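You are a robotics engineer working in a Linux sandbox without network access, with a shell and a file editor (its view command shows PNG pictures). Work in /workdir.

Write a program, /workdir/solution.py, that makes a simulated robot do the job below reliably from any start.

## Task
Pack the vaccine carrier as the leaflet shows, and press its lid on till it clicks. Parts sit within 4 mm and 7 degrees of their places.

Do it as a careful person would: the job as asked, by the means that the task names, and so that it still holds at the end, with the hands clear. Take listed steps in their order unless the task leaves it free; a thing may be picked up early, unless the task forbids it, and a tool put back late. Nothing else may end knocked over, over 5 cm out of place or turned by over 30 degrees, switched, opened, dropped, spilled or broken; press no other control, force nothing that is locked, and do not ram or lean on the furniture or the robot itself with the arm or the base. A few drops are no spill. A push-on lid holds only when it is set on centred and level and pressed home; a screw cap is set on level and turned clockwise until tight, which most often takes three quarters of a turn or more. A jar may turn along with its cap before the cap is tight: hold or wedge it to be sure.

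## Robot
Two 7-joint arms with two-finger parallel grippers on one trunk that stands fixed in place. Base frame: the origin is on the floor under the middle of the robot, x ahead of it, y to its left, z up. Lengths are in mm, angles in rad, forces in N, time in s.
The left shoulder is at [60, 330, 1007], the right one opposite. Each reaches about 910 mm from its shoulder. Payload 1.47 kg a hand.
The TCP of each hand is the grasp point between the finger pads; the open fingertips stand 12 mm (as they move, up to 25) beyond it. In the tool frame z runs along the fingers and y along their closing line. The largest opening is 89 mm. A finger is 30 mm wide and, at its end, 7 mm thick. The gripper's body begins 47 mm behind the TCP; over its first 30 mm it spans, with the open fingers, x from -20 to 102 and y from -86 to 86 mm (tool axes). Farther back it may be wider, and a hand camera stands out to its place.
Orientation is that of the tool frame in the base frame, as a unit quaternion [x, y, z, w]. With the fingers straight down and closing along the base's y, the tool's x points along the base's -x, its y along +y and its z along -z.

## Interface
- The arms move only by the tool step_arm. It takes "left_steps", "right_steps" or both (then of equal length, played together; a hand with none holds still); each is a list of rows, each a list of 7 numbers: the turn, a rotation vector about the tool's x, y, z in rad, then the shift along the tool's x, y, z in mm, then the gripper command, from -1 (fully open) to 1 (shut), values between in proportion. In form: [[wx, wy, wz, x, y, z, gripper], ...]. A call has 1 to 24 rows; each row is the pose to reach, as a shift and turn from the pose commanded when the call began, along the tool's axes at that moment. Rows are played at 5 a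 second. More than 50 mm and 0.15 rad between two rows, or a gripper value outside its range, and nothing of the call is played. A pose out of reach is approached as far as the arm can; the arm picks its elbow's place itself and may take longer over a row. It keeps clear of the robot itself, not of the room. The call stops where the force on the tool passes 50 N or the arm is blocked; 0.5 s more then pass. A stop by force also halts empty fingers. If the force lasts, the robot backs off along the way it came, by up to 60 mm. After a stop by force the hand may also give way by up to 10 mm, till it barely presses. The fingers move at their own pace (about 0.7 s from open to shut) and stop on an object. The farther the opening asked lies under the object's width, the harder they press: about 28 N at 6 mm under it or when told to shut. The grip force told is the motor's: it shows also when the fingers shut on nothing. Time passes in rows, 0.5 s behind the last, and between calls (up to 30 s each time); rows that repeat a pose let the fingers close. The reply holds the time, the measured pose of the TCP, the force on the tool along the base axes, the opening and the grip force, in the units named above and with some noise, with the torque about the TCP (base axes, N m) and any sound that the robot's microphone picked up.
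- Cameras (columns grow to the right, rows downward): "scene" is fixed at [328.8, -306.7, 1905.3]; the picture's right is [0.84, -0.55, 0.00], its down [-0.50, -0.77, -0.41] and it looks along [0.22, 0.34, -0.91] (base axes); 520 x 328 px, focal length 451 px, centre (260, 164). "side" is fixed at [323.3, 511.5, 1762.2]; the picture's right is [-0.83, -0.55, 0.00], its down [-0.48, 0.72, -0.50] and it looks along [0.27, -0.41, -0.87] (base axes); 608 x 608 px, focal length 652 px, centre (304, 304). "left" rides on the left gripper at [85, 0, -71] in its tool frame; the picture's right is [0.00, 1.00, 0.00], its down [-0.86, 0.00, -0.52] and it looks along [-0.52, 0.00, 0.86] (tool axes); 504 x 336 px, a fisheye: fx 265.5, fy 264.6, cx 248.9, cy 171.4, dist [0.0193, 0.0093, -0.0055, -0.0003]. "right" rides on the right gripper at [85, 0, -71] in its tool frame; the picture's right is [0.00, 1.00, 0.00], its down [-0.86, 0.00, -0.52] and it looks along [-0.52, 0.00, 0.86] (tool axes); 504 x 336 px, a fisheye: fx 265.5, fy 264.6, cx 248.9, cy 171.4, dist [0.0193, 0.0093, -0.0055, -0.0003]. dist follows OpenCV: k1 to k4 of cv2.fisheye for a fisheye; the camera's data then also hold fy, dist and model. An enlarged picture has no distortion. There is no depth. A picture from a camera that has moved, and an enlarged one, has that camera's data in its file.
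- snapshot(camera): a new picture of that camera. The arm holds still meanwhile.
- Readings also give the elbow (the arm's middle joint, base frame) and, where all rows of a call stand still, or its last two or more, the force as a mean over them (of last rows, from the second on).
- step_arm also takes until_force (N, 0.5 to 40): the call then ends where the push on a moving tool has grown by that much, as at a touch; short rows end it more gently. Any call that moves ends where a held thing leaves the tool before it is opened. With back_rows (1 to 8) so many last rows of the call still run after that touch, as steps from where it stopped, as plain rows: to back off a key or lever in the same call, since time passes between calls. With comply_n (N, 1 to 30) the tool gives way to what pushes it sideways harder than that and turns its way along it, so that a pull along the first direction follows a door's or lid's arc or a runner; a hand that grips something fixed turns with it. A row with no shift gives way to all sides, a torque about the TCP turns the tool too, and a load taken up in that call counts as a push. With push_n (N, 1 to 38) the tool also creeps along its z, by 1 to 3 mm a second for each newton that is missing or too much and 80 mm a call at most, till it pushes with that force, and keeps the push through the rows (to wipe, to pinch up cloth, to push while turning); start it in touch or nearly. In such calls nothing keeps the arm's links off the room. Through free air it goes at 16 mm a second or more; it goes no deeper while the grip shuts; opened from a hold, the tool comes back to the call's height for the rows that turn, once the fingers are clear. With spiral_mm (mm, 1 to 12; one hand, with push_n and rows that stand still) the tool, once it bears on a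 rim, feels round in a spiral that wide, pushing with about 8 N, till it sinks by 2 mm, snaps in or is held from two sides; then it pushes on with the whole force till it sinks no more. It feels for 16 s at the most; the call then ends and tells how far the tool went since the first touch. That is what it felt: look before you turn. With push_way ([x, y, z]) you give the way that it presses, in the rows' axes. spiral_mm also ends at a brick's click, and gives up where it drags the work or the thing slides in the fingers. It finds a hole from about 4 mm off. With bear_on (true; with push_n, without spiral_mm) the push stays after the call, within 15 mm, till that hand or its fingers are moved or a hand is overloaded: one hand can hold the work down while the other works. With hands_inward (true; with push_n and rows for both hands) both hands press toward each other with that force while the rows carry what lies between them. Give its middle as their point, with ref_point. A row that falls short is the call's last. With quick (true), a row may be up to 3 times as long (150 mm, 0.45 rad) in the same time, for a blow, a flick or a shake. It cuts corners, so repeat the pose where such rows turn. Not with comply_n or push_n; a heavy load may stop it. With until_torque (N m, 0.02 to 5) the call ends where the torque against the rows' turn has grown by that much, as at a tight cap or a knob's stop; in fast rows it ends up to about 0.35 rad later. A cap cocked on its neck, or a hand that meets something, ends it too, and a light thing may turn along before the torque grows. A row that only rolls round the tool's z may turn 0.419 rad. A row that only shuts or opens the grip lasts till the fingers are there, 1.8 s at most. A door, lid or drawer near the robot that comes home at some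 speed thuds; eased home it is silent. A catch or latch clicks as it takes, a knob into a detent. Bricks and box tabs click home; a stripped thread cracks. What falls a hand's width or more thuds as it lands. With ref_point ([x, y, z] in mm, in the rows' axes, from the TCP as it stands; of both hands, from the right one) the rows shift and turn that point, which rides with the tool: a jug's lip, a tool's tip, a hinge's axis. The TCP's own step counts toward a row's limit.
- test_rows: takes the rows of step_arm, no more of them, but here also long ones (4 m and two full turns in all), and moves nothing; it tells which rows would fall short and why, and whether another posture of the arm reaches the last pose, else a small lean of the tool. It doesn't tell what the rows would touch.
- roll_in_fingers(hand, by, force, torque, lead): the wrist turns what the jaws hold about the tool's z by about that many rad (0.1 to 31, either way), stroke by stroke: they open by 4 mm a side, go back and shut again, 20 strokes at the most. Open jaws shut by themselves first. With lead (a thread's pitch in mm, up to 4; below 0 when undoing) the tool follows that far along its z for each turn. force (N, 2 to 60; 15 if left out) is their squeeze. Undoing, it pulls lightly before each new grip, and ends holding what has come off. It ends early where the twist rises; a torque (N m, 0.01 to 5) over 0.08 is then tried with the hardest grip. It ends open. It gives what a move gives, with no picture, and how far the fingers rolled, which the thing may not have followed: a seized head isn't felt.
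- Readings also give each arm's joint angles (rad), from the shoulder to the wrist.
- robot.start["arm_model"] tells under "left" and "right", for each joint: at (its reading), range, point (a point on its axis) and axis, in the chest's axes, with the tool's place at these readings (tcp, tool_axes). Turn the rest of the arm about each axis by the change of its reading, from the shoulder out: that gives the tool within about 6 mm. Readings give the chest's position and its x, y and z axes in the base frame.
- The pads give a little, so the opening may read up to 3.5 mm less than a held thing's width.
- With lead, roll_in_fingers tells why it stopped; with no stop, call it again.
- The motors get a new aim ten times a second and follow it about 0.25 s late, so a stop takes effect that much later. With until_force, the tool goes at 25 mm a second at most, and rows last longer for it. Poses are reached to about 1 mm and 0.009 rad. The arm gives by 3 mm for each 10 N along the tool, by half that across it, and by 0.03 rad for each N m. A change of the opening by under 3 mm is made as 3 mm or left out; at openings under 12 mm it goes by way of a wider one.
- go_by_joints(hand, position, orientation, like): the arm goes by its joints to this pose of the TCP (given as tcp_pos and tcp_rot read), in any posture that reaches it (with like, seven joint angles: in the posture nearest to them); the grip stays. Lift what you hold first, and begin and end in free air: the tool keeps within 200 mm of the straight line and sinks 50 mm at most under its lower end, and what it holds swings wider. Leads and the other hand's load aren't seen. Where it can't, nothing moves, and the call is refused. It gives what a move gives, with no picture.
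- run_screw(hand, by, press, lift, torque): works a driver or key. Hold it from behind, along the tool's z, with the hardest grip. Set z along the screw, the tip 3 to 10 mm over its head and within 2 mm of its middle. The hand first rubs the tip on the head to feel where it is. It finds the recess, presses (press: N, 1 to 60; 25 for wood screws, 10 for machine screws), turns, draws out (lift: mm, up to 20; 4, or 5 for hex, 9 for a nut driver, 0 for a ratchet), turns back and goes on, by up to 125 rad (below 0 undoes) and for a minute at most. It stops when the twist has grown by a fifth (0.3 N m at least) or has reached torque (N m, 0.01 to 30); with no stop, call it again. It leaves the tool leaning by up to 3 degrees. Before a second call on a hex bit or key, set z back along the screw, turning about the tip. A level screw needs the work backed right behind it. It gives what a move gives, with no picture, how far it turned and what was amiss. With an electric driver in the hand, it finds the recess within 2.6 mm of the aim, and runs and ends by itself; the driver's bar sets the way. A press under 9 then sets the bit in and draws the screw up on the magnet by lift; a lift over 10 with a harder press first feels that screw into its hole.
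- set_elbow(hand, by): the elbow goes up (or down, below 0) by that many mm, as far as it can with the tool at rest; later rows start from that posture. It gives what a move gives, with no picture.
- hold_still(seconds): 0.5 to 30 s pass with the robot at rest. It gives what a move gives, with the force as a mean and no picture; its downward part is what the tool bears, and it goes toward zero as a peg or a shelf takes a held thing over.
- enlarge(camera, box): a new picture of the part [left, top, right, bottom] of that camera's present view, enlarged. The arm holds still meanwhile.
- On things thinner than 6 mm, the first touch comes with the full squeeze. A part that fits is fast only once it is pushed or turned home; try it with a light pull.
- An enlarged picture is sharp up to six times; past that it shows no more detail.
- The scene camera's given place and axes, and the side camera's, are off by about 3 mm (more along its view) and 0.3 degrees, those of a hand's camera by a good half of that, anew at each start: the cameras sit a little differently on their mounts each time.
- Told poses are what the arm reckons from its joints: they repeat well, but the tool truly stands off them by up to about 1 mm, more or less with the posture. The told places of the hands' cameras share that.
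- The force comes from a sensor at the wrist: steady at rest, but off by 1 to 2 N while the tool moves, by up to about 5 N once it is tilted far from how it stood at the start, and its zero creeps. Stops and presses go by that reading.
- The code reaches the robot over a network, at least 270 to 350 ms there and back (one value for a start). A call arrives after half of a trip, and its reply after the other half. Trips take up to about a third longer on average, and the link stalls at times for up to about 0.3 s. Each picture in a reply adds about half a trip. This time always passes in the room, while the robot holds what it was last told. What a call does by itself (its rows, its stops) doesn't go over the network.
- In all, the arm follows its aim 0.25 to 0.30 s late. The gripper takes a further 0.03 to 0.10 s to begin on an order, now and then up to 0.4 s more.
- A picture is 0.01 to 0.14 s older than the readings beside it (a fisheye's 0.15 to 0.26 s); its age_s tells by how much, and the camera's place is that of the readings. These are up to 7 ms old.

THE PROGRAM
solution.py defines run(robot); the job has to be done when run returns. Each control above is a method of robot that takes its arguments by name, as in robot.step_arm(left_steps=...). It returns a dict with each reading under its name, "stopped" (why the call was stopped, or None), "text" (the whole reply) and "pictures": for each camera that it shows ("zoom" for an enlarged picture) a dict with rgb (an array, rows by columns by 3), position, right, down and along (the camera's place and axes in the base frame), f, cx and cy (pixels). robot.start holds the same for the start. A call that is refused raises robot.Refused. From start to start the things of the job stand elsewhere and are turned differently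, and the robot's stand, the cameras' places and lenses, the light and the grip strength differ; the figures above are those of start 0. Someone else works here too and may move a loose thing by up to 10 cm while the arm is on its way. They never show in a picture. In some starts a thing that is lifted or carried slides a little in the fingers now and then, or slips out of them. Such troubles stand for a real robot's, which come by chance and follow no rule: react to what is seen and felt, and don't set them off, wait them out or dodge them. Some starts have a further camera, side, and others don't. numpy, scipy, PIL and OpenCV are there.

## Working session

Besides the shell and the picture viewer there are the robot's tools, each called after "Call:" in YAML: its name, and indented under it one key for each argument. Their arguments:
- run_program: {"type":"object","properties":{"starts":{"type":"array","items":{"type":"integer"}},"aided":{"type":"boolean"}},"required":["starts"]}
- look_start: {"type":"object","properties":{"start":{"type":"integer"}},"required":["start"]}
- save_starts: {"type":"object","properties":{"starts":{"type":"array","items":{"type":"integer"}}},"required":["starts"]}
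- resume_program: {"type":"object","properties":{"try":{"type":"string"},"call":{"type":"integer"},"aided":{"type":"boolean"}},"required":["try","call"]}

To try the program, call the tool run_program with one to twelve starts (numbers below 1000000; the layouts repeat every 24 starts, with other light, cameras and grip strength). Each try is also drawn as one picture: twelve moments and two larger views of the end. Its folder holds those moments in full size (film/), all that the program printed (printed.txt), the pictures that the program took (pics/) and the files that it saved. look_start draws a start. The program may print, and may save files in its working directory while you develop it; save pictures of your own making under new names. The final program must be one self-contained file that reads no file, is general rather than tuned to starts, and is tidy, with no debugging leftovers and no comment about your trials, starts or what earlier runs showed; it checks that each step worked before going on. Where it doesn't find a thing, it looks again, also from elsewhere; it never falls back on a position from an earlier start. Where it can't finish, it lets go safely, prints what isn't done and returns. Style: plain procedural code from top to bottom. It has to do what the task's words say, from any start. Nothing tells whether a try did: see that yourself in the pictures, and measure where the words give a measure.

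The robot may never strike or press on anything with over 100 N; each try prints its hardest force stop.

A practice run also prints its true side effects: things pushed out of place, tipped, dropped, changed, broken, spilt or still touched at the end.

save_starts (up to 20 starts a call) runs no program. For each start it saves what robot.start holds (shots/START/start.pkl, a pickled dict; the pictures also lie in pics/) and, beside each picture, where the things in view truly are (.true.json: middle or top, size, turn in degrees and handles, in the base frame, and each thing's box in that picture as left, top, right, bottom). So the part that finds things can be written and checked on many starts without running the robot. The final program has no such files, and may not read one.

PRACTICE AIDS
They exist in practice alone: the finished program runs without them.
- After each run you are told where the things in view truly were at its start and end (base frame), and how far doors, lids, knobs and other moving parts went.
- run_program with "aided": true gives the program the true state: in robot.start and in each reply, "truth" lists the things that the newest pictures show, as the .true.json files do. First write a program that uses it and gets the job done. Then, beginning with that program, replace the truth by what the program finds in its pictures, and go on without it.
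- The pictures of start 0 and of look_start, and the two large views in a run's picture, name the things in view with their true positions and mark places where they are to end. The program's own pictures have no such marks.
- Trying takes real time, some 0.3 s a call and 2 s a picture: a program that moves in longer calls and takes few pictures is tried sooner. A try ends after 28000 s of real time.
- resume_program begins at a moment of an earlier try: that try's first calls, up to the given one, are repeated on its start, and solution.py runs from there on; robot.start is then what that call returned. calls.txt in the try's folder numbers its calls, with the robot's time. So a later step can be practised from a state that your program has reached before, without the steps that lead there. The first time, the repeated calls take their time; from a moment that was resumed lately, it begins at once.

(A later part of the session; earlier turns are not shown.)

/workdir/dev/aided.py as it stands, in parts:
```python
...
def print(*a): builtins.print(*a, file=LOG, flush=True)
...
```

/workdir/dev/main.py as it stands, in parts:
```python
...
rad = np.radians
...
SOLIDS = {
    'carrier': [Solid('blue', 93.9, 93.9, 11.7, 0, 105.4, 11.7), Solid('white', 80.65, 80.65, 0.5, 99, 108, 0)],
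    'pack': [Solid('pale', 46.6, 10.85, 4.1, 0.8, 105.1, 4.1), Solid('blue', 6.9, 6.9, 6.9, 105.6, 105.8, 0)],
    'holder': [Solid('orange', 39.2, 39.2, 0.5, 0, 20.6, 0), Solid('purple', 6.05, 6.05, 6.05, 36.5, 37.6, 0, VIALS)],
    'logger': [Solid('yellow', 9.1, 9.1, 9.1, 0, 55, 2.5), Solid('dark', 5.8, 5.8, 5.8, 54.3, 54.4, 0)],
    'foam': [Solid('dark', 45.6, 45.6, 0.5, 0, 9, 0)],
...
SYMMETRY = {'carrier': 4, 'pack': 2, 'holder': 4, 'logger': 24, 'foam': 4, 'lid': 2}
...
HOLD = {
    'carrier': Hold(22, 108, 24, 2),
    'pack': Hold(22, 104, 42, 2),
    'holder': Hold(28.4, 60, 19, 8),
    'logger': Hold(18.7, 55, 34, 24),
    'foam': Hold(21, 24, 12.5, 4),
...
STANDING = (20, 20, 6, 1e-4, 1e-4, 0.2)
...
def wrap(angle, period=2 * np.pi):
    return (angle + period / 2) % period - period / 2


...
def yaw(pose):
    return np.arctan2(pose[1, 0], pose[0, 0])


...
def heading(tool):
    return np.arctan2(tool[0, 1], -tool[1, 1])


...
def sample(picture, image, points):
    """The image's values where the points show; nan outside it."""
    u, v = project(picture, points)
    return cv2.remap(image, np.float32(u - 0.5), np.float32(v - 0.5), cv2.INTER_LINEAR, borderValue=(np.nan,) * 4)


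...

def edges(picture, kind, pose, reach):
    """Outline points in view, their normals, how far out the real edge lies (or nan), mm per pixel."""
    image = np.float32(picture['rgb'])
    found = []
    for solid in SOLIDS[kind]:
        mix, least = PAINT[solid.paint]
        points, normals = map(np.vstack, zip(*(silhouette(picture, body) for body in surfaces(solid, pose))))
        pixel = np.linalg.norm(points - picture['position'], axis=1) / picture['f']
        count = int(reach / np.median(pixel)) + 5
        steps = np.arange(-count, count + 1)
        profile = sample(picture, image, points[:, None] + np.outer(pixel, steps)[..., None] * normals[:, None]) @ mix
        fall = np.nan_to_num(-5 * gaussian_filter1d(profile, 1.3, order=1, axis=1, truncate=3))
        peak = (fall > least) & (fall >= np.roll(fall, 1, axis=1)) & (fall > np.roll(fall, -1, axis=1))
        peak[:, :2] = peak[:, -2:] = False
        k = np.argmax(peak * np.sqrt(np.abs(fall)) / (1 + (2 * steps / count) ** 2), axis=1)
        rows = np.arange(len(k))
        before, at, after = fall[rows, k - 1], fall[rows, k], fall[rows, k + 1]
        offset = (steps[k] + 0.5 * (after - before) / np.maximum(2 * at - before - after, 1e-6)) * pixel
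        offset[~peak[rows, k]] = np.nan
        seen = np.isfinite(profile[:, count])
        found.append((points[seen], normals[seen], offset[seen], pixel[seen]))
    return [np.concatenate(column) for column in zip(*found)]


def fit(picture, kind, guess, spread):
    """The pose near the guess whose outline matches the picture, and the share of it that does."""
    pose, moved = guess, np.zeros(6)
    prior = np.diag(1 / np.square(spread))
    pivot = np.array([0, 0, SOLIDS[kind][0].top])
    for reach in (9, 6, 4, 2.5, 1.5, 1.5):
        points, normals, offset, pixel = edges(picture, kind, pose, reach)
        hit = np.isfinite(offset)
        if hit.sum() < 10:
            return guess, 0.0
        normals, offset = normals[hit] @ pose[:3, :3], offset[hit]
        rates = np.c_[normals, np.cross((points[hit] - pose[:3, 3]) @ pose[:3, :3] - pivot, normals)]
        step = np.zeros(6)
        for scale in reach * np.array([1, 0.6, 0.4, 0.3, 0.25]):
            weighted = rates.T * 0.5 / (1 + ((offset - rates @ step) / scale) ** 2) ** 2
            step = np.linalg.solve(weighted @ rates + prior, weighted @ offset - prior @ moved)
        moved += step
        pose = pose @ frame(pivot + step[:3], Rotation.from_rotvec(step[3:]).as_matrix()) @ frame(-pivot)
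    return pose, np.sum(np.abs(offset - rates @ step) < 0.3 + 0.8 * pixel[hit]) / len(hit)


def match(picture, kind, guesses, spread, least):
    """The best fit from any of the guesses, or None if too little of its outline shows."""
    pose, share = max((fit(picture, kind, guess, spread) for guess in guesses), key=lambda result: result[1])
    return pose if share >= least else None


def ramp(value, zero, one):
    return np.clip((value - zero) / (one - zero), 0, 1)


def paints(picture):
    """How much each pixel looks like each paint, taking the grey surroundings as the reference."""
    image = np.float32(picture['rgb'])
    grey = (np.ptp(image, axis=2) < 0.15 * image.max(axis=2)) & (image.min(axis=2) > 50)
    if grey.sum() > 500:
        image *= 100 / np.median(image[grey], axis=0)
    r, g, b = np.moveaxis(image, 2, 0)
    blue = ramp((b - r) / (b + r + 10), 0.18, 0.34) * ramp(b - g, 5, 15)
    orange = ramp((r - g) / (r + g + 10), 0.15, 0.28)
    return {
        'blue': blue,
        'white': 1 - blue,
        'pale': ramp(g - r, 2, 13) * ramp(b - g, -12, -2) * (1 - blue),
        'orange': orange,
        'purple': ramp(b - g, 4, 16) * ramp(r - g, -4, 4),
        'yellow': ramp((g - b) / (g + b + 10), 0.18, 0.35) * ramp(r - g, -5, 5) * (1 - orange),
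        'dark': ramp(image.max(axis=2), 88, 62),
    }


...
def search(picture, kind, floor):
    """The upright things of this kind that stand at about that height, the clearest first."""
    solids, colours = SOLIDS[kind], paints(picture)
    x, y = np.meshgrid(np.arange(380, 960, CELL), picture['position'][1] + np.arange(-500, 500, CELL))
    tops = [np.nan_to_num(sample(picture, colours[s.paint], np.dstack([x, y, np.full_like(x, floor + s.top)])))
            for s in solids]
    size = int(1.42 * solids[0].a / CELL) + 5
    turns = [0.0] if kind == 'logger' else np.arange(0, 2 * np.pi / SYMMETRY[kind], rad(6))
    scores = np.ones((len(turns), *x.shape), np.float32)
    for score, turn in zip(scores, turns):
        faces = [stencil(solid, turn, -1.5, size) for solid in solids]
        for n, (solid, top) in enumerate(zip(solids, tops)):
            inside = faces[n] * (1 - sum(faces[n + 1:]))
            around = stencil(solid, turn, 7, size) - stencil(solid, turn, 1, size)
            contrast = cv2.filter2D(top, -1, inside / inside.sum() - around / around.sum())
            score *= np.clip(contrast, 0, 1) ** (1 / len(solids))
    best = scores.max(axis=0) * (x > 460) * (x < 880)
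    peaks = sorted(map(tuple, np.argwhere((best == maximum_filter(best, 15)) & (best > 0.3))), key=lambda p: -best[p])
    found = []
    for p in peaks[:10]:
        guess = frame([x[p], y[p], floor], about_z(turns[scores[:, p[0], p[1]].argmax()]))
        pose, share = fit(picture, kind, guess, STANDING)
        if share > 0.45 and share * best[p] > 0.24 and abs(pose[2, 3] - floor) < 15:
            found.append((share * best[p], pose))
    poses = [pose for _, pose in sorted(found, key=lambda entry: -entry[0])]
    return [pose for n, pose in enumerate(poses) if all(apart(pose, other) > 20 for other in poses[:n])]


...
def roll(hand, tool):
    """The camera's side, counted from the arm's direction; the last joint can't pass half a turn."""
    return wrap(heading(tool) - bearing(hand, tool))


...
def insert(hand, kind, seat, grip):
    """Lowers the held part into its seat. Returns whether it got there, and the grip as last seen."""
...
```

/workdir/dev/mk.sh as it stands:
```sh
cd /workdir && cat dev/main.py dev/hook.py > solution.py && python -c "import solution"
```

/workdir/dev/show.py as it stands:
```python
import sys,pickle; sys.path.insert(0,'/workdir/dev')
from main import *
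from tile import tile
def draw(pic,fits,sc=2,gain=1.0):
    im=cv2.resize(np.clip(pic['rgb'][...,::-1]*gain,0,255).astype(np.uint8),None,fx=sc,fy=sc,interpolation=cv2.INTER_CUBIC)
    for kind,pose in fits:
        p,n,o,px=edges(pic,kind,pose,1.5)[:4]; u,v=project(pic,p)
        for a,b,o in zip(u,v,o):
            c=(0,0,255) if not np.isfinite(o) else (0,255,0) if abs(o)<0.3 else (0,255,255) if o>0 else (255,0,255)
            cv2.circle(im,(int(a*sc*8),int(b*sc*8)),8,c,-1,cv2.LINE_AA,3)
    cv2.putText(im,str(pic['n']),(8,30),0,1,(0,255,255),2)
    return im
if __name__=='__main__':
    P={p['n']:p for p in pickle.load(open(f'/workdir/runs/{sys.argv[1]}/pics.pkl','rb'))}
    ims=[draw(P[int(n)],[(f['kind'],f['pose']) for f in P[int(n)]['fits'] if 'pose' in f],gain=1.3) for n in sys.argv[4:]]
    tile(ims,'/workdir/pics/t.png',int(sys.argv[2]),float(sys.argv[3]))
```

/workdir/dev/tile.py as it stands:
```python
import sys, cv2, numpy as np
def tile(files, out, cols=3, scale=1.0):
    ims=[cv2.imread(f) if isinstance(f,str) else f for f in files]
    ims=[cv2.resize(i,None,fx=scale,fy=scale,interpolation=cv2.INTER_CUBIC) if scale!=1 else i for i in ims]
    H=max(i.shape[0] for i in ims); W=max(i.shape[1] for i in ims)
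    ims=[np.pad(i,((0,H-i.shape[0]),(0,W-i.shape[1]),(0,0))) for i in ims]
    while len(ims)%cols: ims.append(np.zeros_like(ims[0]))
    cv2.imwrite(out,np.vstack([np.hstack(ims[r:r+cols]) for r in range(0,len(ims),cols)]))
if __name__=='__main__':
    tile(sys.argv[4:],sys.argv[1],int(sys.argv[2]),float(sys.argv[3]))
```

```bash
cd /workdir && ls runs runs/009_start1 && grep -n "" runs/009_start1/log.txt | sed -n '1,400p' | cut -c1-190 | tail -n 130
```

```text
runs:
002_start0
003_start0
004_start1
005_start4
006_start0
006_start1
006_start10
006_start11
006_start2
006_start3
006_start5
006_start6
006_start7
006_start8
006_start9
007_start3
007_start7
008_start24
008_start25
008_start26
008_start27
008_start28
008_start29
008_start3
008_start7
009_start1
009_start3

runs/009_start1:
calls.txt
film
film.png
log.txt
pics
pics.pkl
printed.txt
solution.py
93:[114 t=218]   < inspect True rel [-1.4, -0.7, 0.6] yaw 0.4 tilt 0.0
94:[114 t=218] < fit_part ok
95:[114 t=218] > fit_part pack
96:[117 t=222]   search pack 2 [753.0, -198.2, 745.3] yaw 106.6 tilt 0.0 ERR [-1.0, 0.8, 0.3] yaw 0.6 ttilt 0; [588.2, -51.0, 739.8] yaw 1.9 tilt 0.0 ERR [-5.8, 15.0, -20.2] yaw 0.9 ttilt 0;
97:[117 t=222]   plan pack right lean 15 slack 14.0 head [-73.0, 91.0]
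98:[117 t=222]   > grasp right pack
99:[120 t=231]     match grasp pack q 1.00  [753.9, -197.7, 745.0] yaw 106.5 tilt 0.3 ERR [0.0, 1.2, -0.0] yaw 0.5 ttilt 0
100:[123 t=236]     match grasp pack q 0.86  [754.0, -197.7, 744.5] yaw 106.5 tilt 0.2 ERR [0.2, 1.2, -0.5] yaw 0.5 ttilt 0
101:[124 t=239]   < grasp [754.0, -197.7, 744.5] yaw 106.5 tilt 0.0
102:[126 t=240]   match in_hand pack q 0.72  [753.4, -198.2, 773.9] yaw 106.8 tilt 0.2 ERR [-0.6, 0.6, -1.1] yaw -0.2 ttilt 0
103:[126 t=240]   in_hand change [0.2, 0.4, 0.6] yaw 0.2 tilt 0.3 depth 41.8 w 22.0 gf 28.1
104:[126 t=240]   > insert right pack
105:[129 t=248]     match in_hand pack q 0.66  [532.6, -5.5, 881.7] yaw -89.5 tilt 0.2 ERR [-0.5, 0.5, -0.3] yaw 0.5 ttilt 0
106:[129 t=248]     in_hand change [-0.3, 0.0, -0.9] yaw -0.1 tilt 0.2 depth 40.9 w 22.0 gf 27.9
107:[130 t=248]     match sight_carrier carrier q 0.74  [591.5, -4.5, 740.0] yaw -89.4 tilt 0.0 ERR [-0.5, 1.5, -0.0] yaw 0.6 ttilt 0
108:[132 t=252]     match in_hand pack q 0.67  [532.4, -4.8, 856.3] yaw -89.5 tilt 0.1 ERR [-0.6, 1.1, 0.3] yaw 0.5 ttilt 0
109:[132 t=252]     in_hand change [-0.4, -0.6, 0.7] yaw 0.1 tilt 0.0 depth 41.6 w 22.0 gf 27.3
110:[133 t=252]     match sight_carrier carrier q 0.68  [591.1, -4.3, 739.7] yaw -89.4 tilt 0.0 ERR [-0.9, 1.7, -0.3] yaw 0.6 ttilt 0
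111:[136 t=260]   < insert True rel [-0.8, 0.1, 27.0] yaw -0.2 tilt 0.1
112:[137 t=261]   MOVED ice pack 27 to [533.0, -5.0, 812.0] 91.0 0
113:[139 t=264]   > inspect right pack
114:[141 t=268]     match sight_carrier carrier q 0.96  [591.3, -5.2, 739.6] yaw -89.4 tilt 0.0 ERR [-0.7, 0.8, -0.4] yaw 0.6 ttilt 0
115:[141 t=268]     match inspect pack q 0.67  [532.4, -5.1, 761.2] yaw -89.4 tilt 0.0 ERR [-0.6, -0.1, 1.2] yaw -0.4 ttilt 0
116:[141 t=268]   < inspect True rel [-0.7, 0.3, 1.5] yaw -0.0 tilt 0.0
117:[141 t=268] < fit_part ok
118:[141 t=268] > fit_part holder
119:[146 t=276]   match look_down fingers q 0.73  [612.9, 296.1, 1028.8] yaw 0.2 tilt 30.7 
120:[147 t=276]   search holder 1 [600.5, 391.2, 742.9] yaw 1.5 tilt 0.0 ERR [-0.5, 2.2, -1.1] yaw -0.5 ttilt 0;
121:[147 t=276]   plan holder left lean 0 slack 67.4 head [1.0, 1.0]
122:[147 t=276]   > grasp left holder
123:[150 t=286]     match grasp holder q 0.83  [599.6, 390.0, 744.9] yaw 1.7 tilt 0.0 ERR [-1.4, 1.0, 0.9] yaw -0.3 ttilt 0
124:[153 t=290]     match grasp holder q 0.61  [599.7, 390.1, 744.8] yaw 1.7 tilt 0.0 ERR [-1.3, 1.1, 0.8] yaw -0.3 ttilt 0
125:[154 t=292]   < grasp [599.7, 390.1, 744.8] yaw 1.7 tilt 0.0
126:[156 t=293]   match in_hand holder q 0.62  [599.5, 390.1, 774.6] yaw 1.7 tilt 0.1 ERR [-1.5, 1.1, 0.6] yaw -0.3 ttilt 0
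127:[156 t=293]   in_hand change [0.1, 0.1, 0.0] yaw -0.0 tilt 0.1 depth 18.3 w 27.9 gf 27.5
128:[156 t=293]   > insert left holder
129:[159 t=300]     match in_hand holder q 0.63  [591.0, -5.6, 883.7] yaw 0.5 tilt 0.2 ERR [-0.1, 0.4, 0.7] yaw -0.5 ttilt 0
130:[159 t=300]     in_hand change [-0.5, -0.6, -0.3] yaw 0.0 tilt 0.1 depth 18.0 w 27.9 gf 27.6
131:[160 t=300]     match sight_carrier carrier q 0.85  [593.4, -5.2, 738.9] yaw -89.6 tilt 0.0 ERR [1.4, 0.8, -1.1] yaw 0.4 ttilt 0
132:[162 t=304]     match in_hand holder q 0.63  [592.1, -4.1, 846.9] yaw 0.5 tilt 0.5 ERR [-0.6, 0.8, 0.9] yaw -0.5 ttilt 1
133:[162 t=304]     in_hand change [0.6, 0.6, 0.8] yaw 0.1 tilt 0.1 depth 18.7 w 27.9 gf 28.0
134:[163 t=304]     match sight_carrier carrier q 0.78  [593.3, -4.9, 738.4] yaw -89.6 tilt 0.0 ERR [1.3, 1.1, -1.6] yaw 0.4 ttilt 0
135:[167 t=315]     STOP stopped in row 2 (left hand): the force on the tool changed by as much as was asked; the c [([593.2, -4.4, 828.8], [0.5, -0.6, 1.1])]
136:[167 t=315]   < insert True rel [-0.0, 0.9, 4.0] yaw -0.2 tilt 0.2
137:[170 t=319]   > inspect left holder
138:[172 t=321]     match sight_carrier carrier q 0.97  [592.2, -5.0, 739.5] yaw -89.6 tilt 0.0 ERR [0.2, 1.0, -0.5] yaw 0.4 ttilt 0
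139:[173 t=321]     match inspect holder q 0.67  [593.5, -4.4, 759.3] yaw -89.9 tilt 0.1 ERR [-0.5, 0.7, -0.7] yaw 0.1 ttilt 0
140:[173 t=321]   < inspect True rel [-0.6, 1.3, -0.2] yaw -0.2 tilt 0.1
141:[173 t=321] < fit_part ok
142:[173 t=321] > fit_part logger
143:[176 t=326]   search logger 1 [637.8, 306.4, 744.3] yaw 0.1 tilt 0.0 ERR [-1.2, 0.4, 0.8] yaw -5.9 ttilt 0;
144:[176 t=326]   plan logger left lean 0 slack 72.0 head [0.0, -30.0]
145:[176 t=326]   > grasp left logger
146:[179 t=337]     match grasp logger q 0.80  [638.9, 306.0, 746.0] yaw 0.8 tilt 0.0 ERR [-0.1, -0.0, 2.5] yaw -5.2 ttilt 0
147:[182 t=342]     match grasp logger q 0.56  [639.0, 306.4, 745.5] yaw -0.3 tilt 0.0 ERR [-0.0, 0.4, 2.0] yaw -6.3 ttilt 0
148:[183 t=344]   < grasp [639.0, 306.4, 745.5] yaw 0.1 tilt 0.0
149:[185 t=346]   match in_hand logger q 0.56  [638.1, 305.1, 774.8] yaw 0.8 tilt 0.2 ERR [0.1, 0.1, 1.3] yaw -5.2 ttilt 0
150:[185 t=346]   in_hand change [-0.1, -1.3, -0.4] yaw 0.7 tilt 0.2 depth 32.6 w 18.4 gf 28.5
151:[185 t=346]   > insert left logger
152:[188 t=352]     match in_hand logger q 0.66  [592.3, -2.7, 884.2] yaw -29.9 tilt 0.3 ERR [0.1, 0.2, 0.7] yaw -4.9 ttilt 0
153:[188 t=352]     in_hand change [-0.6, 0.6, -0.3] yaw -0.2 tilt 0.2 depth 32.4 w 18.4 gf 28.5
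154:[189 t=352]     match sight_carrier carrier q 0.66  [593.3, -5.5, 738.7] yaw -89.6 tilt 0.0 ERR [1.3, 0.5, -1.3] yaw 0.4 ttilt 0
155:[191 t=356]     match in_hand logger q 0.55  [595.6, -5.2, 826.9] yaw -29.8 tilt 0.4 ERR [0.4, 0.8, 1.4] yaw -5.8 ttilt 0
156:[191 t=356]     in_hand change [0.8, 0.3, 0.2] yaw 0.1 tilt 0.2 depth 32.6 w 18.4 gf 28.2
157:[192 t=356]     match sight_carrier carrier q 0.51  [592.5, -2.2, 745.6] yaw -89.5 tilt 0.0 ERR [0.5, 3.8, 5.6] yaw 0.5 ttilt 0
158:[194 t=359]     match in_hand logger q 0.61  [593.3, -1.9, 833.7] yaw -29.2 tilt 0.2 ERR [0.4, 0.2, 1.2] yaw -5.2 ttilt 0
159:[194 t=359]     in_hand change [-0.0, 0.4, 0.3] yaw 0.1 tilt 0.1 depth 33.0 w 18.4 gf 28.2
160:[195 t=359]     match sight_carrier carrier q 0.51  [592.6, -2.5, 744.1] yaw -89.6 tilt 0.0 ERR [0.6, 3.5, 4.1] yaw 0.4 ttilt 0
161:[197 t=363]     STOP stopped in row 7 (left hand): the force on the tool changed by as much as was asked; the c [([594.3, -2.3, 868.3], [-0.2, -0.5, 0.0])]
162:[200 t=367]     match in_hand logger q 0.66  [594.1, -1.4, 887.2] yaw -29.2 tilt 0.3 ERR [0.0, 0.8, 0.7] yaw -5.2 ttilt 0
163:[200 t=367]     in_hand change [-0.5, -0.1, -0.8] yaw -0.0 tilt 0.1 depth 32.2 w 18.4 gf 28.1
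164:[201 t=367]     match sight_carrier carrier q 0.65  [593.4, -5.2, 738.9] yaw -89.6 tilt 0.0 ERR [1.4, 0.8, -1.1] yaw 0.4 ttilt 0
165:[203 t=371]     match in_hand logger q 0.56  [595.0, -4.7, 827.1] yaw -29.5 tilt 0.5 ERR [-0.2, 0.3, 0.6] yaw -4.5 ttilt 0
166:[203 t=371]     in_hand change [0.3, -0.3, 0.5] yaw 0.2 tilt 0.0 depth 32.7 w 18.4 gf 28.4
167:[204 t=371]     match sight_carrier carrier q 0.51  [592.4, -2.0, 745.5] yaw -89.5 tilt 0.0 ERR [0.4, 4.0, 5.5] yaw 0.5 ttilt 0
168:[206 t=373]     match in_hand logger q 0.61  [593.0, -1.1, 833.2] yaw -29.5 tilt 0.3 ERR [0.1, 0.7, 0.7] yaw -4.5 ttilt 1
169:[206 t=373]     in_hand change [-0.3, 0.1, -0.5] yaw 0.1 tilt 0.1 depth 32.2 w 18.4 gf 27.7
170:[207 t=373]     match sight_carrier carrier q 0.51  [592.6, -2.4, 744.5] yaw -89.6 tilt 0.0 ERR [0.6, 3.6, 4.5] yaw 0.4 ttilt 0
171:[210 t=380]   < insert True rel [-0.1, -0.3, 17.0] yaw -0.4 tilt 0.4
172:[211 t=381]   MOVED temperature logger 21 to [593.0, -3.0, 809.0] -40.0 0
173:[213 t=384]   > inspect left logger
174:[215 t=387]     match sight_carrier carrier q 0.98  [592.1, -5.1, 739.7] yaw -89.7 tilt 0.0 ERR [0.1, 0.9, -0.3] yaw 0.3 ttilt 0
175:[216 t=387]     match inspect logger q 1.00  [593.0, -2.3, 784.2] yaw -90.0 tilt 0.0 ERR [-0.0, 0.7, 2.7] yaw -5.0 ttilt 0
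176:[216 t=387]   < inspect True rel [-2.3, -0.4, 2.4] yaw -0.4 tilt 0.0
177:[216 t=387] < fit_part ok
178:[216 t=387] > fit_part foam
179:[218 t=391]   search foam 2 [595.6, 231.5, 742.9] yaw 1.8 tilt 0.0 ERR [-10.4, 0.5, -1.1] yaw -0.2 ttilt 0; [579.6, -97.6, 744.1] yaw 1.0 tilt 0.0 ERR [-26.4, -328.6, 0.1] yaw -1.0 ttilt
180:[218 t=391]   plan foam left lean 0 slack 75.3 head [2.0, 0.0]
181:[218 t=391]   > grasp left foam
182:[221 t=401]     match grasp foam q 0.85  [605.0, 231.8, 744.7] yaw 1.7 tilt 0.0 ERR [-1.0, 0.8, 0.7] yaw -0.3 ttilt 0
183:[224 t=405]     match grasp foam q 0.66  [605.1, 232.3, 744.9] yaw 1.7 tilt 0.0 ERR [-0.9, 1.3, 0.9] yaw -0.3 ttilt 0
184:[225 t=406]   < grasp [605.1, 232.3, 744.9] yaw 1.7 tilt 0.0
185:[227 t=408]   match in_hand foam q 0.37  [604.3, 237.2, 774.3] yaw 1.6 tilt 0.2 ERR [-1.7, 5.2, 0.3] yaw -0.4 ttilt 0
186:[227 t=408]   in_hand change [-0.1, 4.5, -0.6] yaw -0.1 tilt 0.2 depth 11.3 w 12.7 gf 27.7
187:[227 t=408]   > insert left foam
188:[230 t=414]     match in_hand foam q 0.59  [595.1, -5.1, 865.1] yaw 0.4 tilt 0.1 ERR [2.1, 6.0, -18.9] yaw 0.4 ttilt 0
189:[230 t=414]     in_hand change [2.2, -0.3, -19.1] yaw 0.0 tilt 0.1 depth -7.8 w 12.7 gf 27.8
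190:[231 t=414]     match sight_carrier carrier q 0.77  [593.4, -4.9, 738.4] yaw -89.6 tilt 0.0 ERR [1.4, 1.1, -1.6] yaw 0.4 ttilt 0
191:[233 t=416]     match in_hand foam q 0.63  [594.3, -5.4, 866.7] yaw 0.3 tilt 0.3 ERR [3.4, 5.6, -34.3] yaw 0.3 ttilt 0
192:[233 t=416]     in_hand change [1.6, 0.1, -16.0] yaw -0.1 tilt 0.2 depth -23.8 w 12.7 gf 27.6
193:[234 t=416]     match sight_carrier carrier q 0.78  [593.5, -5.3, 738.5] yaw -89.6 tilt 0.0 ERR [1.5, 0.7, -1.5] yaw 0.4 ttilt 0
194:[236 t=418]     match in_hand foam q 0.65  [593.8, -5.3, 867.8] yaw 0.1 tilt 0.2 ERR [3.8, 5.7, -49.2] yaw 0.1 ttilt 0
195:[236 t=418]     in_hand change [0.9, 0.7, -14.6] yaw -0.2 tilt 0.1 depth -38.4 w 12.7 gf 28.0
196:[237 t=418]     match sight_carrier carrier q 0.85  [593.4, -5.2, 739.0] yaw -89.6 tilt 0.0 ERR [1.4, 0.8, -1.0] yaw 0.4 ttilt 0
197:[239 t=420]     match in_hand foam q 0.65  [594.1, -5.7, 868.4] yaw 0.4 tilt 0.1 ERR [5.0, 5.3, -51.6] yaw -0.6 ttilt 1
198:[239 t=420]     in_hand change [0.2, -0.4, -2.5] yaw -0.2 tilt 0.2 depth -40.8 w 12.7 gf 27.7
199:[240 t=420]     match sight_carrier carrier q 0.86  [593.7, -5.3, 738.8] yaw -89.6 tilt 0.0 ERR [1.7, 0.7, -1.2] yaw 0.4 ttilt 0
200:[243 t=426]   < insert True rel [0.5, 0.1, -3.4] yaw -0.0 tilt 0.1
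201:[244 t=428]   MOVED foam pad 49 to [588.0, -6.0, 850.0] -89.0 3
202:[245 t=429]   MOVED foam pad 4 to [588.0, -2.0, 852.0] -89.0 0
203:[245 t=429]   > inspect left foam
204:[247 t=431]     match sight_carrier carrier q 0.97  [592.2, -5.1, 739.8] yaw -89.6 tilt 0.0 ERR [0.2, 0.9, -0.2] yaw 0.4 ttilt 0
205:[247 t=431]     match inspect foam q 0.89  [591.3, -5.3, 871.6] yaw -90.0 tilt 0.0 ERR [3.3, -3.3, 31.6] yaw -1.0 ttilt 0
206:[247 t=431]   < inspect False rel [0.2, -0.9, 31.8] yaw -0.3 tilt 0.0
207:[247 t=431]   plan foam right lean 0 slack 70.6 head [0.0, 0.0]
208:[247 t=431]   > grasp right foam
209:[252 t=443]     match grasp foam q 0.80  [595.6, -4.9, 865.8] yaw -89.5 tilt 0.0 ERR [7.6, -2.9, 25.8] yaw -0.5 ttilt 0
210:[255 t=447]     match grasp foam q 0.72  [595.2, -4.7, 862.6] yaw -89.8 tilt 0.0 ERR [7.2, -2.7, 22.6] yaw -0.8 ttilt 0
211:[257 t=450]   < grasp None
212:[262 t=460]   search foam 0
213:[264 t=462]   search foam 0
214:[266 t=464]   search foam 0
215:[268 t=468]   search foam 0
216:[270 t=470]   search foam 1 [628.2, -47.0, 742.9] yaw 0.4 tilt 0.0 ERR [40.2, -45.0, -97.1] yaw -0.6 ttilt 0;
217:[273 t=478]   search foam 1 [577.7, 33.4, 744.3] yaw 0.3 tilt 0.0 ERR [-10.3, 35.4, -95.7] yaw -0.7 ttilt 0;
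218:[275 t=481]   search foam 1 [579.3, 77.9, 742.4] yaw 0.3 tilt 0.0 ERR [-8.7, 79.9, -97.6] yaw -0.7 ttilt 0;
219:[277 t=484]   search foam 0
220:[279 t=486]   search foam 0
221:[279 t=486] < fit_part FAILED
222:[280 t=489] END mounts {'right': [-0.6, 0.9, -0.2], 'left': [-1.0, 1.1, 3.4]}
```

View /workdir/start0/pics/000_side.png

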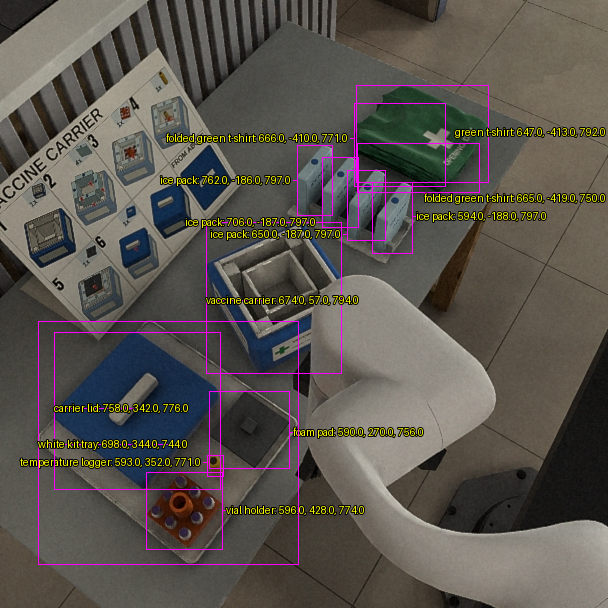

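```bash
cd /workdir && python dev/show.py 009_start1 3 0.5 218 224 227 230 231 247
```

```text
(no output)
```

View /workdir/pics/t.png

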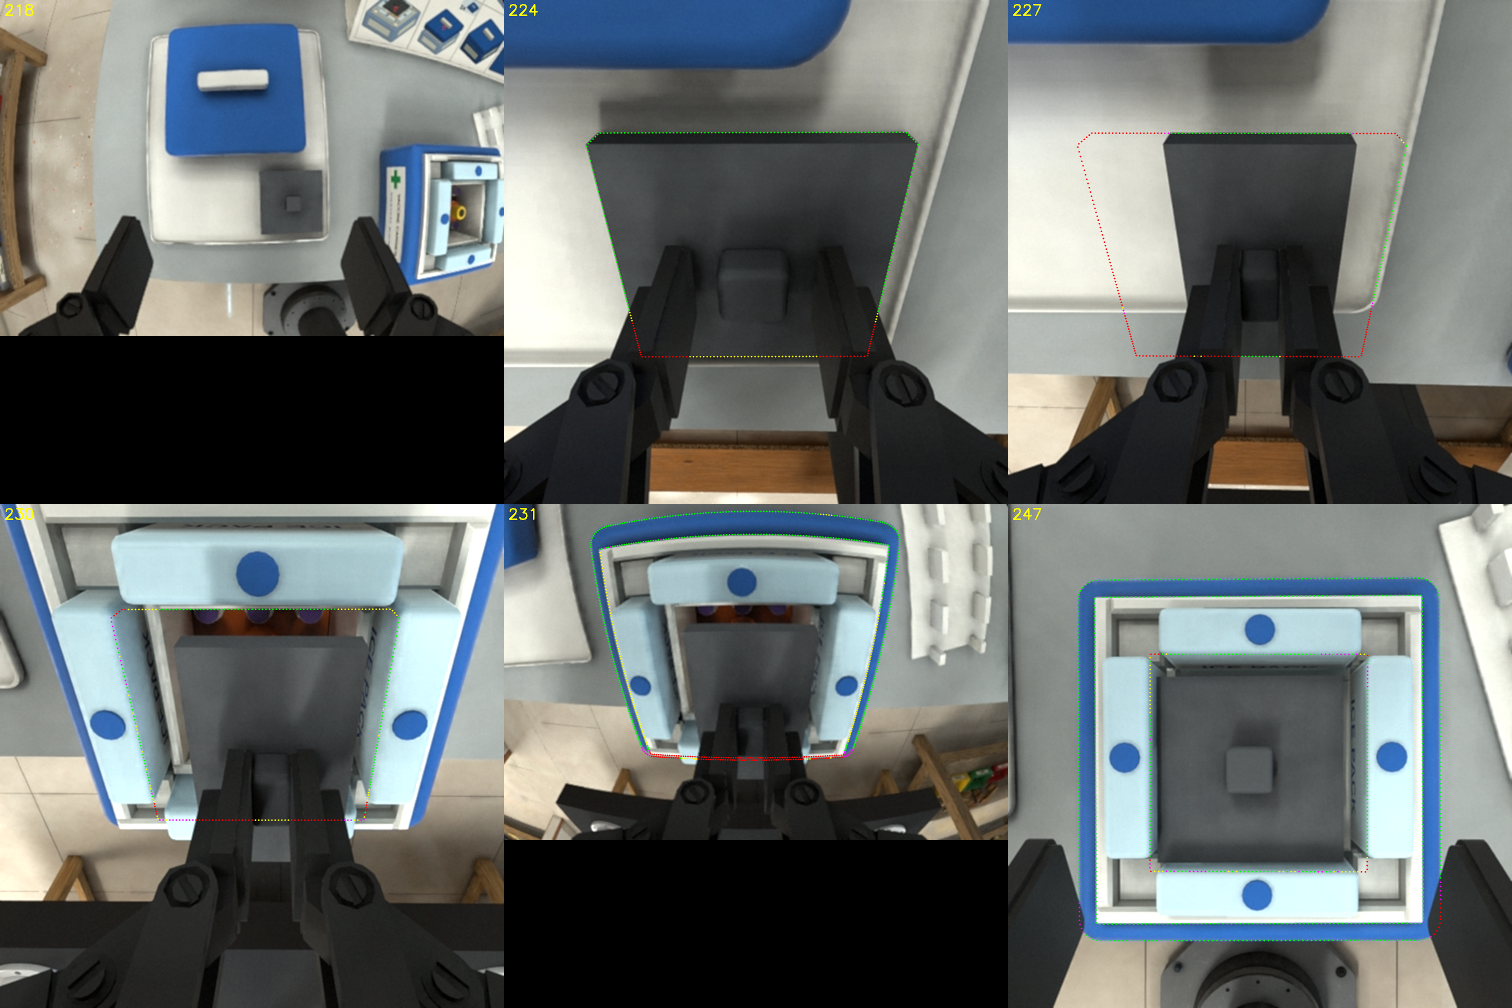

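```bash
cd /workdir && cp dev/main.py dev/main_v1.py && python - <<'E'
import re
s=open('dev/main.py').read()
def rep(a,b,n=1):
    global s
    assert s.count(a)>=1, a
    if n==1: assert s.count(a)==1,(a,s.count(a))
    s=s.replace(a,b)
rep('''def edges(picture, kind, pose, reach):''','''def edges(picture, solids, pose, reach):''')
rep('''    for solid in SOLIDS[kind]:
        mix, least''','''    for solid in solids:
        mix, least''')
rep('''        profile = sample(picture, image, points[:, None] + np.outer(pixel, steps)[..., None] * normals[:, None]) @ mix
        fall = np.nan_to_num(-5 * gaussian_filter1d(profile, 1.3, order=1, axis=1, truncate=3))
        peak = (fall > least) & (fall >= np.roll(fall, 1, axis=1)) & (fall > np.roll(fall, -1, axis=1))
''','''        across = points[:, None] + np.outer(pixel, steps)[..., None] * normals[:, None]
        profile = sample(picture, image, across) @ mix
        fall = np.nan_to_num(-5 * gaussian_filter1d(profile, 1.3, order=1, axis=1, truncate=3))
        peak = (fall > least) & (fall >= np.roll(fall, 1, axis=1)) & (fall > np.roll(fall, -1, axis=1))
        if solid.paint in ('dark', 'white'):
            peak &= np.roll(sample(picture, picture['paints']['pale'], across), 3, axis=1) < 0.5
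''')
rep('def fit(picture, kind, guess, spread):','def fit(picture, solids, guess, spread):')
rep('SOLIDS[kind][0].top])','solids[0].top])')
rep('edges(picture, kind, pose, reach)','edges(picture, solids, pose, reach)')
rep('def match(picture, kind, guesses, spread, least):','def match(picture, solids, guesses, spread, least):')
rep('max((fit(picture, kind, guess, spread)','max((fit(picture, solids, guess, spread)')
rep("solids, colours = SOLIDS[kind], paints(picture)","solids, colours = SOLIDS[kind], picture['paints']")
rep("fit(picture, kind, guess, STANDING)","fit(picture, solids, guess, STANDING)")
rep("'dark': ramp(image.max(axis=2), 88, 62),","'dark': np.log(100 / np.clip(image.max(axis=2), 25, 160)),")
open('dev/main.py','w').write(s)
E
cat > dev/e1.py <<'E'
import sys,pickle; sys.path.insert(0,'/workdir/dev')
from main import *
N = dict(carrier='vaccine carrier', pack='ice pack', holder='vial holder', logger='temperature logger', foam='foam pad', lid='carrier lid')
def err(pic,kind,P):
    c=[t for t in pic['truth'] if t['name']==N[kind]]
    if not c or P is None: return None
    mid=(P@[0,0,HOLD[kind].top/2,1])[:3]
    t=min(c,key=lambda t:np.linalg.norm(np.array(t['centre'])-mid))
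    return np.r_[mid-t['centre'],np.degrees(wrap(yaw(P)-rad(t['yaw']),2*np.pi/SYMMETRY[kind]))].round(1)
def load(run):
    P=pickle.load(open(f'/workdir/runs/{run}/pics.pkl','rb'))
    for p in P: p['paints']=paints(p)
    return P
if __name__=='__main__':
  for run in ('009_start1','009_start3'):
    print(run)
    for p in load(run):
        for f in p['fits']:
            if f['kind']=='carrier' and 'pose' in f:
                g=f['guesses'][0].copy(); g[2,3]=739.7
                a,qa=fit(p,SOLIDS['carrier'],g,STANDING); b,qb=fit(p,SOLIDS['carrier'],g,(20,20,.03,1e-4,1e-4,.2))
                print(p['n'],f['who'],'camz %.0f'%p['position'][2],'head %.0f'%np.degrees(heading(p['tcp'])),'old',err(p,'carrier',f['pose']),'%.2f'%f['share'],'free',err(p,'carrier',a),'%.2f'%qa,'fixz',err(p,'carrier',b),'%.2f'%qb)
E
python dev/e1.py
```

```text
009_start1
10 grasp camz 958 head -88 old [ 0.7 -0.4  3.9 -0.2] 0.63 free [ 0.7 -0.4  3.9 -0.2] 0.63 fixz [ 0.6 -0.8 -0.3 -0.1] 0.56
13 grasp camz 923 head -88 old [ 1.1 -0.1  7.1 -0. ] 0.59 free [ 1.1 -0.2  7.  -0.1] 0.59 fixz [ 0.8 -1.6 -0.3 -0.4] 0.48
36 sight_carrier camz 1043 head 90 old [ 0.8  1.5 -1.   0.4] 0.81 free [ 0.8  1.5 -1.1  0.4] 0.80 fixz [ 1.   1.5 -0.3  0.4] 0.78
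39 sight_carrier camz 1014 head 90 old [ 1.1  1.3 -1.4  0.4] 0.77 free [ 1.1  1.3 -1.3  0.4] 0.77 fixz [ 1.2  1.3 -0.3  0.4] 0.73
47 sight_carrier camz 1075 head 0 old [-0.9  0.5 -0.4  0.6] 0.96 free [-0.9  0.5 -0.4  0.6] 0.96 fixz [-0.9  0.5 -0.3  0.6] 0.96
63 sight_carrier camz 1042 head 0 old [ 0.4  0.1 -0.9  0.7] 0.82 free [ 0.4  0.1 -0.9  0.7] 0.81 fixz [ 0.4 -0.1 -0.3  0.7] 0.75
66 sight_carrier camz 1015 head 0 old [ 0.5 -0.  -1.2  0.7] 0.75 free [ 0.5 -0.  -1.3  0.7] 0.74 fixz [ 0.5 -0.2 -0.3  0.8] 0.72
74 sight_carrier camz 1073 head -0 old [-0.7  0.8 -0.2  0.6] 0.96 free [-0.7  0.8 -0.2  0.6] 0.96 fixz [-0.7  0.8 -0.3  0.6] 0.96
103 sight_carrier camz 1044 head 0 old [ 0.6  1.7 -0.4  0.7] 0.80 free [ 0.6  1.7 -0.4  0.7] 0.74 fixz [ 0.6  1.7 -0.3  0.7] 0.74
106 sight_carrier camz 1015 head 1 old [ 0.6  2.  -1.3  0.6] 0.65 free [ 0.6  2.  -1.3  0.6] 0.65 fixz [ 0.7  1.9 -0.3  0.6] 0.63
114 sight_carrier camz 1074 head -0 old [-0.6  0.6 -0.3  0.6] 0.96 free [-0.6  0.6 -0.3  0.6] 0.96 fixz [-0.6  0.6 -0.3  0.6] 0.96
130 sight_carrier camz 1063 head 90 old [-0.5  1.5 -0.   0.6] 0.74 free [-0.6  1.5 -0.1  0.6] 0.64 fixz [-0.5  1.5 -0.3  0.6] 0.64
133 sight_carrier camz 1038 head 90 old [-0.9  1.7 -0.3  0.6] 0.68 free [-0.9  1.7 -0.3  0.6] 0.63 fixz [-0.9  1.7 -0.3  0.6] 0.63
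141 sight_carrier camz 1074 head -0 old [-0.7  0.8 -0.4  0.6] 0.96 free [-0.7  0.8 -0.4  0.6] 0.96 fixz [-0.7  0.8 -0.3  0.6] 0.96
160 sight_carrier camz 1018 head 1 old [ 1.4  0.8 -1.1  0.4] 0.85 free [ 1.4  0.8 -1.1  0.4] 0.85 fixz [ 1.4  0.8 -0.3  0.4] 0.79
163 sight_carrier camz 980 head 1 old [ 1.3  1.1 -1.6  0.4] 0.78 free [ 1.3  1.1 -1.8  0.4] 0.65 fixz [ 1.3  1.7 -0.3  0.4] 0.48
172 sight_carrier camz 1068 head 0 old [ 0.2  1.  -0.5  0.4] 0.97 free [ 0.2  1.  -0.5  0.4] 0.97 fixz [ 0.2  1.  -0.3  0.4] 0.97
189 sight_carrier camz 999 head -30 old [ 1.3  0.5 -1.3  0.4] 0.66 free [ 1.3  0.5 -1.3  0.4] 0.66 fixz [ 1.2  0.8 -0.3  0.4] 0.59
192 sight_carrier camz 941 head -30 old [0.5 3.8 5.6 0.5] 0.51 free [0.5 3.8 5.6 0.5] 0.51 fixz [ 1.2  1.2 -0.3  0.5] 0.49
195 sight_carrier camz 947 head -30 old [0.6 3.5 4.1 0.4] 0.51 free [0.6 3.5 4.1 0.4] 0.51 fixz [ 1.2  1.5 -0.3  0.4] 0.48
201 sight_carrier camz 1001 head -30 old [ 1.4  0.8 -1.1  0.4] 0.65 free [ 1.4  0.8 -1.2  0.4] 0.65 fixz [ 1.4  1.  -0.3  0.4] 0.59
204 sight_carrier camz 941 head -30 old [0.4 4.  5.5 0.5] 0.51 free [0.4 4.  5.5 0.5] 0.51 fixz [ 1.1  1.4 -0.3  0.4] 0.49
207 sight_carrier camz 947 head -30 old [0.6 3.6 4.5 0.4] 0.51 free [0.6 3.6 4.5 0.4] 0.51 fixz [ 1.2  1.4 -0.3  0.4] 0.48
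215 sight_carrier camz 1074 head 0 old [ 0.1  0.9 -0.3  0.3] 0.98 free [ 0.1  0.9 -0.3  0.3] 0.98 fixz [ 0.1  0.9 -0.3  0.3] 0.98
231 sight_carrier camz 989 head 0 old [ 1.4  1.1 -1.6  0.4] 0.77 free [ 1.4  1.1 -1.7  0.4] 0.64 fixz [ 1.3  1.6 -0.3  0.4] 0.52
234 sight_carrier camz 1006 head 0 old [ 1.5  0.7 -1.5  0.4] 0.78 free [ 1.5  0.7 -1.5  0.4] 0.75 fixz [ 1.4  0.8 -0.3  0.4] 0.72
237 sight_carrier camz 1022 head 0 old [ 1.4  0.8 -1.   0.4] 0.85 free [ 1.4  0.8 -1.   0.4] 0.85 fixz [ 1.3  0.9 -0.3  0.5] 0.80
240 sight_carrier camz 1025 head 1 old [ 1.7  0.7 -1.2  0.4] 0.86 free [ 1.7  0.7 -1.2  0.4] 0.85 fixz [ 1.6  0.9 -0.3  0.5] 0.80
247 sight_carrier camz 1069 head 0 old [ 0.2  0.9 -0.2  0.4] 0.97 free [ 0.2  0.9 -0.2  0.4] 0.97 fixz [ 0.2  0.9 -0.3  0.4] 0.97
009_start3
9 grasp camz 954 head 89 old [-0.3  0.7  0.5 -0.4] 0.64 free [-0.3  0.7  0.5 -0.4] 0.64 fixz [-0.4  0.4 -0.3 -0.4] 0.66
12 grasp camz 915 head 89 old [-0.2  1.   0.5 -0.4] 0.53 free [-0.2  1.   0.5 -0.4] 0.53 fixz [-0.2  1.1 -0.3 -0.4] 0.53
35 sight_carrier camz 1040 head 90 old [ 0.9  1.9 -0.6 -0.1] 0.80 free [ 0.9  1.9 -0.6 -0.1] 0.79 fixz [ 1.   1.9 -0.3 -0.1] 0.80
38 sight_carrier camz 1017 head 90 old [ 1.   1.8 -1.  -0.1] 0.75 free [ 0.9  1.8 -1.  -0.1] 0.74 fixz [ 1.1  1.7 -0.3 -0.1] 0.74
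46 sight_carrier camz 1068 head 0 old [-0.6  0.6 -0.4 -0. ] 0.97 free [-0.6  0.6 -0.4 -0. ] 0.97 fixz [-0.6  0.6 -0.3 -0. ] 0.97
62 sight_carrier camz 1038 head -0 old [ 0.9 -0.1 -1.2 -0.1] 0.83 free [ 0.9 -0.1 -1.2 -0.1] 0.82 fixz [ 0.9 -0.4 -0.3  0. ] 0.77
65 sight_carrier camz 1009 head 0 old [ 1.2 -0.1 -2.  -0. ] 0.76 free [ 1.2 -0.1 -2.  -0. ] 0.75 fixz [ 1.2  0.1 -0.3 -0. ] 0.52
73 sight_carrier camz 1068 head 0 old [-0.5  0.3 -0.3 -0.1] 0.97 free [-0.5  0.3 -0.3 -0.1] 0.97 fixz [-0.5  0.3 -0.3 -0.1] 0.97
89 sight_carrier camz 1038 head 0 old [ 0.4  1.8 -1.  -0.1] 0.80 free [ 0.4  1.8 -1.1 -0.1] 0.73 fixz [ 0.4  1.9 -0.3 -0.1] 0.69
92 sight_carrier camz 1008 head 0 old [ 0.2  1.8 -1.5 -0.1] 0.63 free [ 0.2  1.8 -1.5 -0.1] 0.63 fixz [ 0.2  1.5 -0.3 -0.1] 0.56
100 sight_carrier camz 1068 head -0 old [-0.2  0.6 -0.5 -0. ] 0.97 free [-0.2  0.6 -0.5 -0. ] 0.97 fixz [-0.2  0.6 -0.3 -0. ] 0.97
117 sight_carrier camz 1053 head 90 old [-1.3  1.3 -0.9 -0.1] 0.69 free [-1.3  1.3 -0.9 -0.1] 0.61 fixz [-1.5  1.2 -0.3 -0.1] 0.61
120 sight_carrier camz 1029 head 90 old [-1.6  1.2 -1.3 -0.1] 0.64 free [-1.5  1.2 -1.3 -0.1] 0.63 fixz [-1.9  1.1 -0.3 -0.2] 0.61
128 sight_carrier camz 1068 head 0 old [-0.3  1.1 -0.6 -0. ] 0.98 free [-0.3  1.1 -0.6 -0. ] 0.98 fixz [-0.3  1.  -0.3 -0. ] 0.98
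147 sight_carrier camz 1034 head -45 old [ 0.4 -0.9 -0.7  0.1] 0.80 free [ 0.4 -0.9 -0.7  0.1] 0.78 fixz [ 0.3 -0.9 -0.3  0.2] 0.78
150 sight_carrier camz 998 head -45 old [ 0.5 -1.2 -1.1  0.1] 0.77 free [ 0.5 -1.2 -1.1  0.1] 0.77 fixz [ 0.4 -1.  -0.3  0.2] 0.72
159 sight_carrier camz 1073 head -0 old [-0.1 -1.9 -0.2  0.1] 0.96 free [-0.1 -1.9 -0.2  0.1] 0.96 fixz [-0.1 -1.9 -0.3  0.1] 0.96
177 sight_carrier camz 997 head 15 old [ 0.6  1.1 -1.9 -0. ] 0.77 free [ 0.6  1.2 -2.  -0. ] 0.69 fixz [ 0.6  0.5 -0.3 -0.1] 0.55
180 sight_carrier camz 939 head 14 old [ 0.6 -1.6  0.4  0. ] 0.48 free [ 0.6 -1.6  0.4  0. ] 0.46 fixz [ 0.6 -1.2 -0.3  0. ] 0.45
188 sight_carrier camz 1070 head -0 old [-0.5  0.3 -0.5 -0. ] 0.98 free [-0.5  0.3 -0.5 -0. ] 0.98 fixz [-0.5  0.3 -0.3 -0. ] 0.97
```

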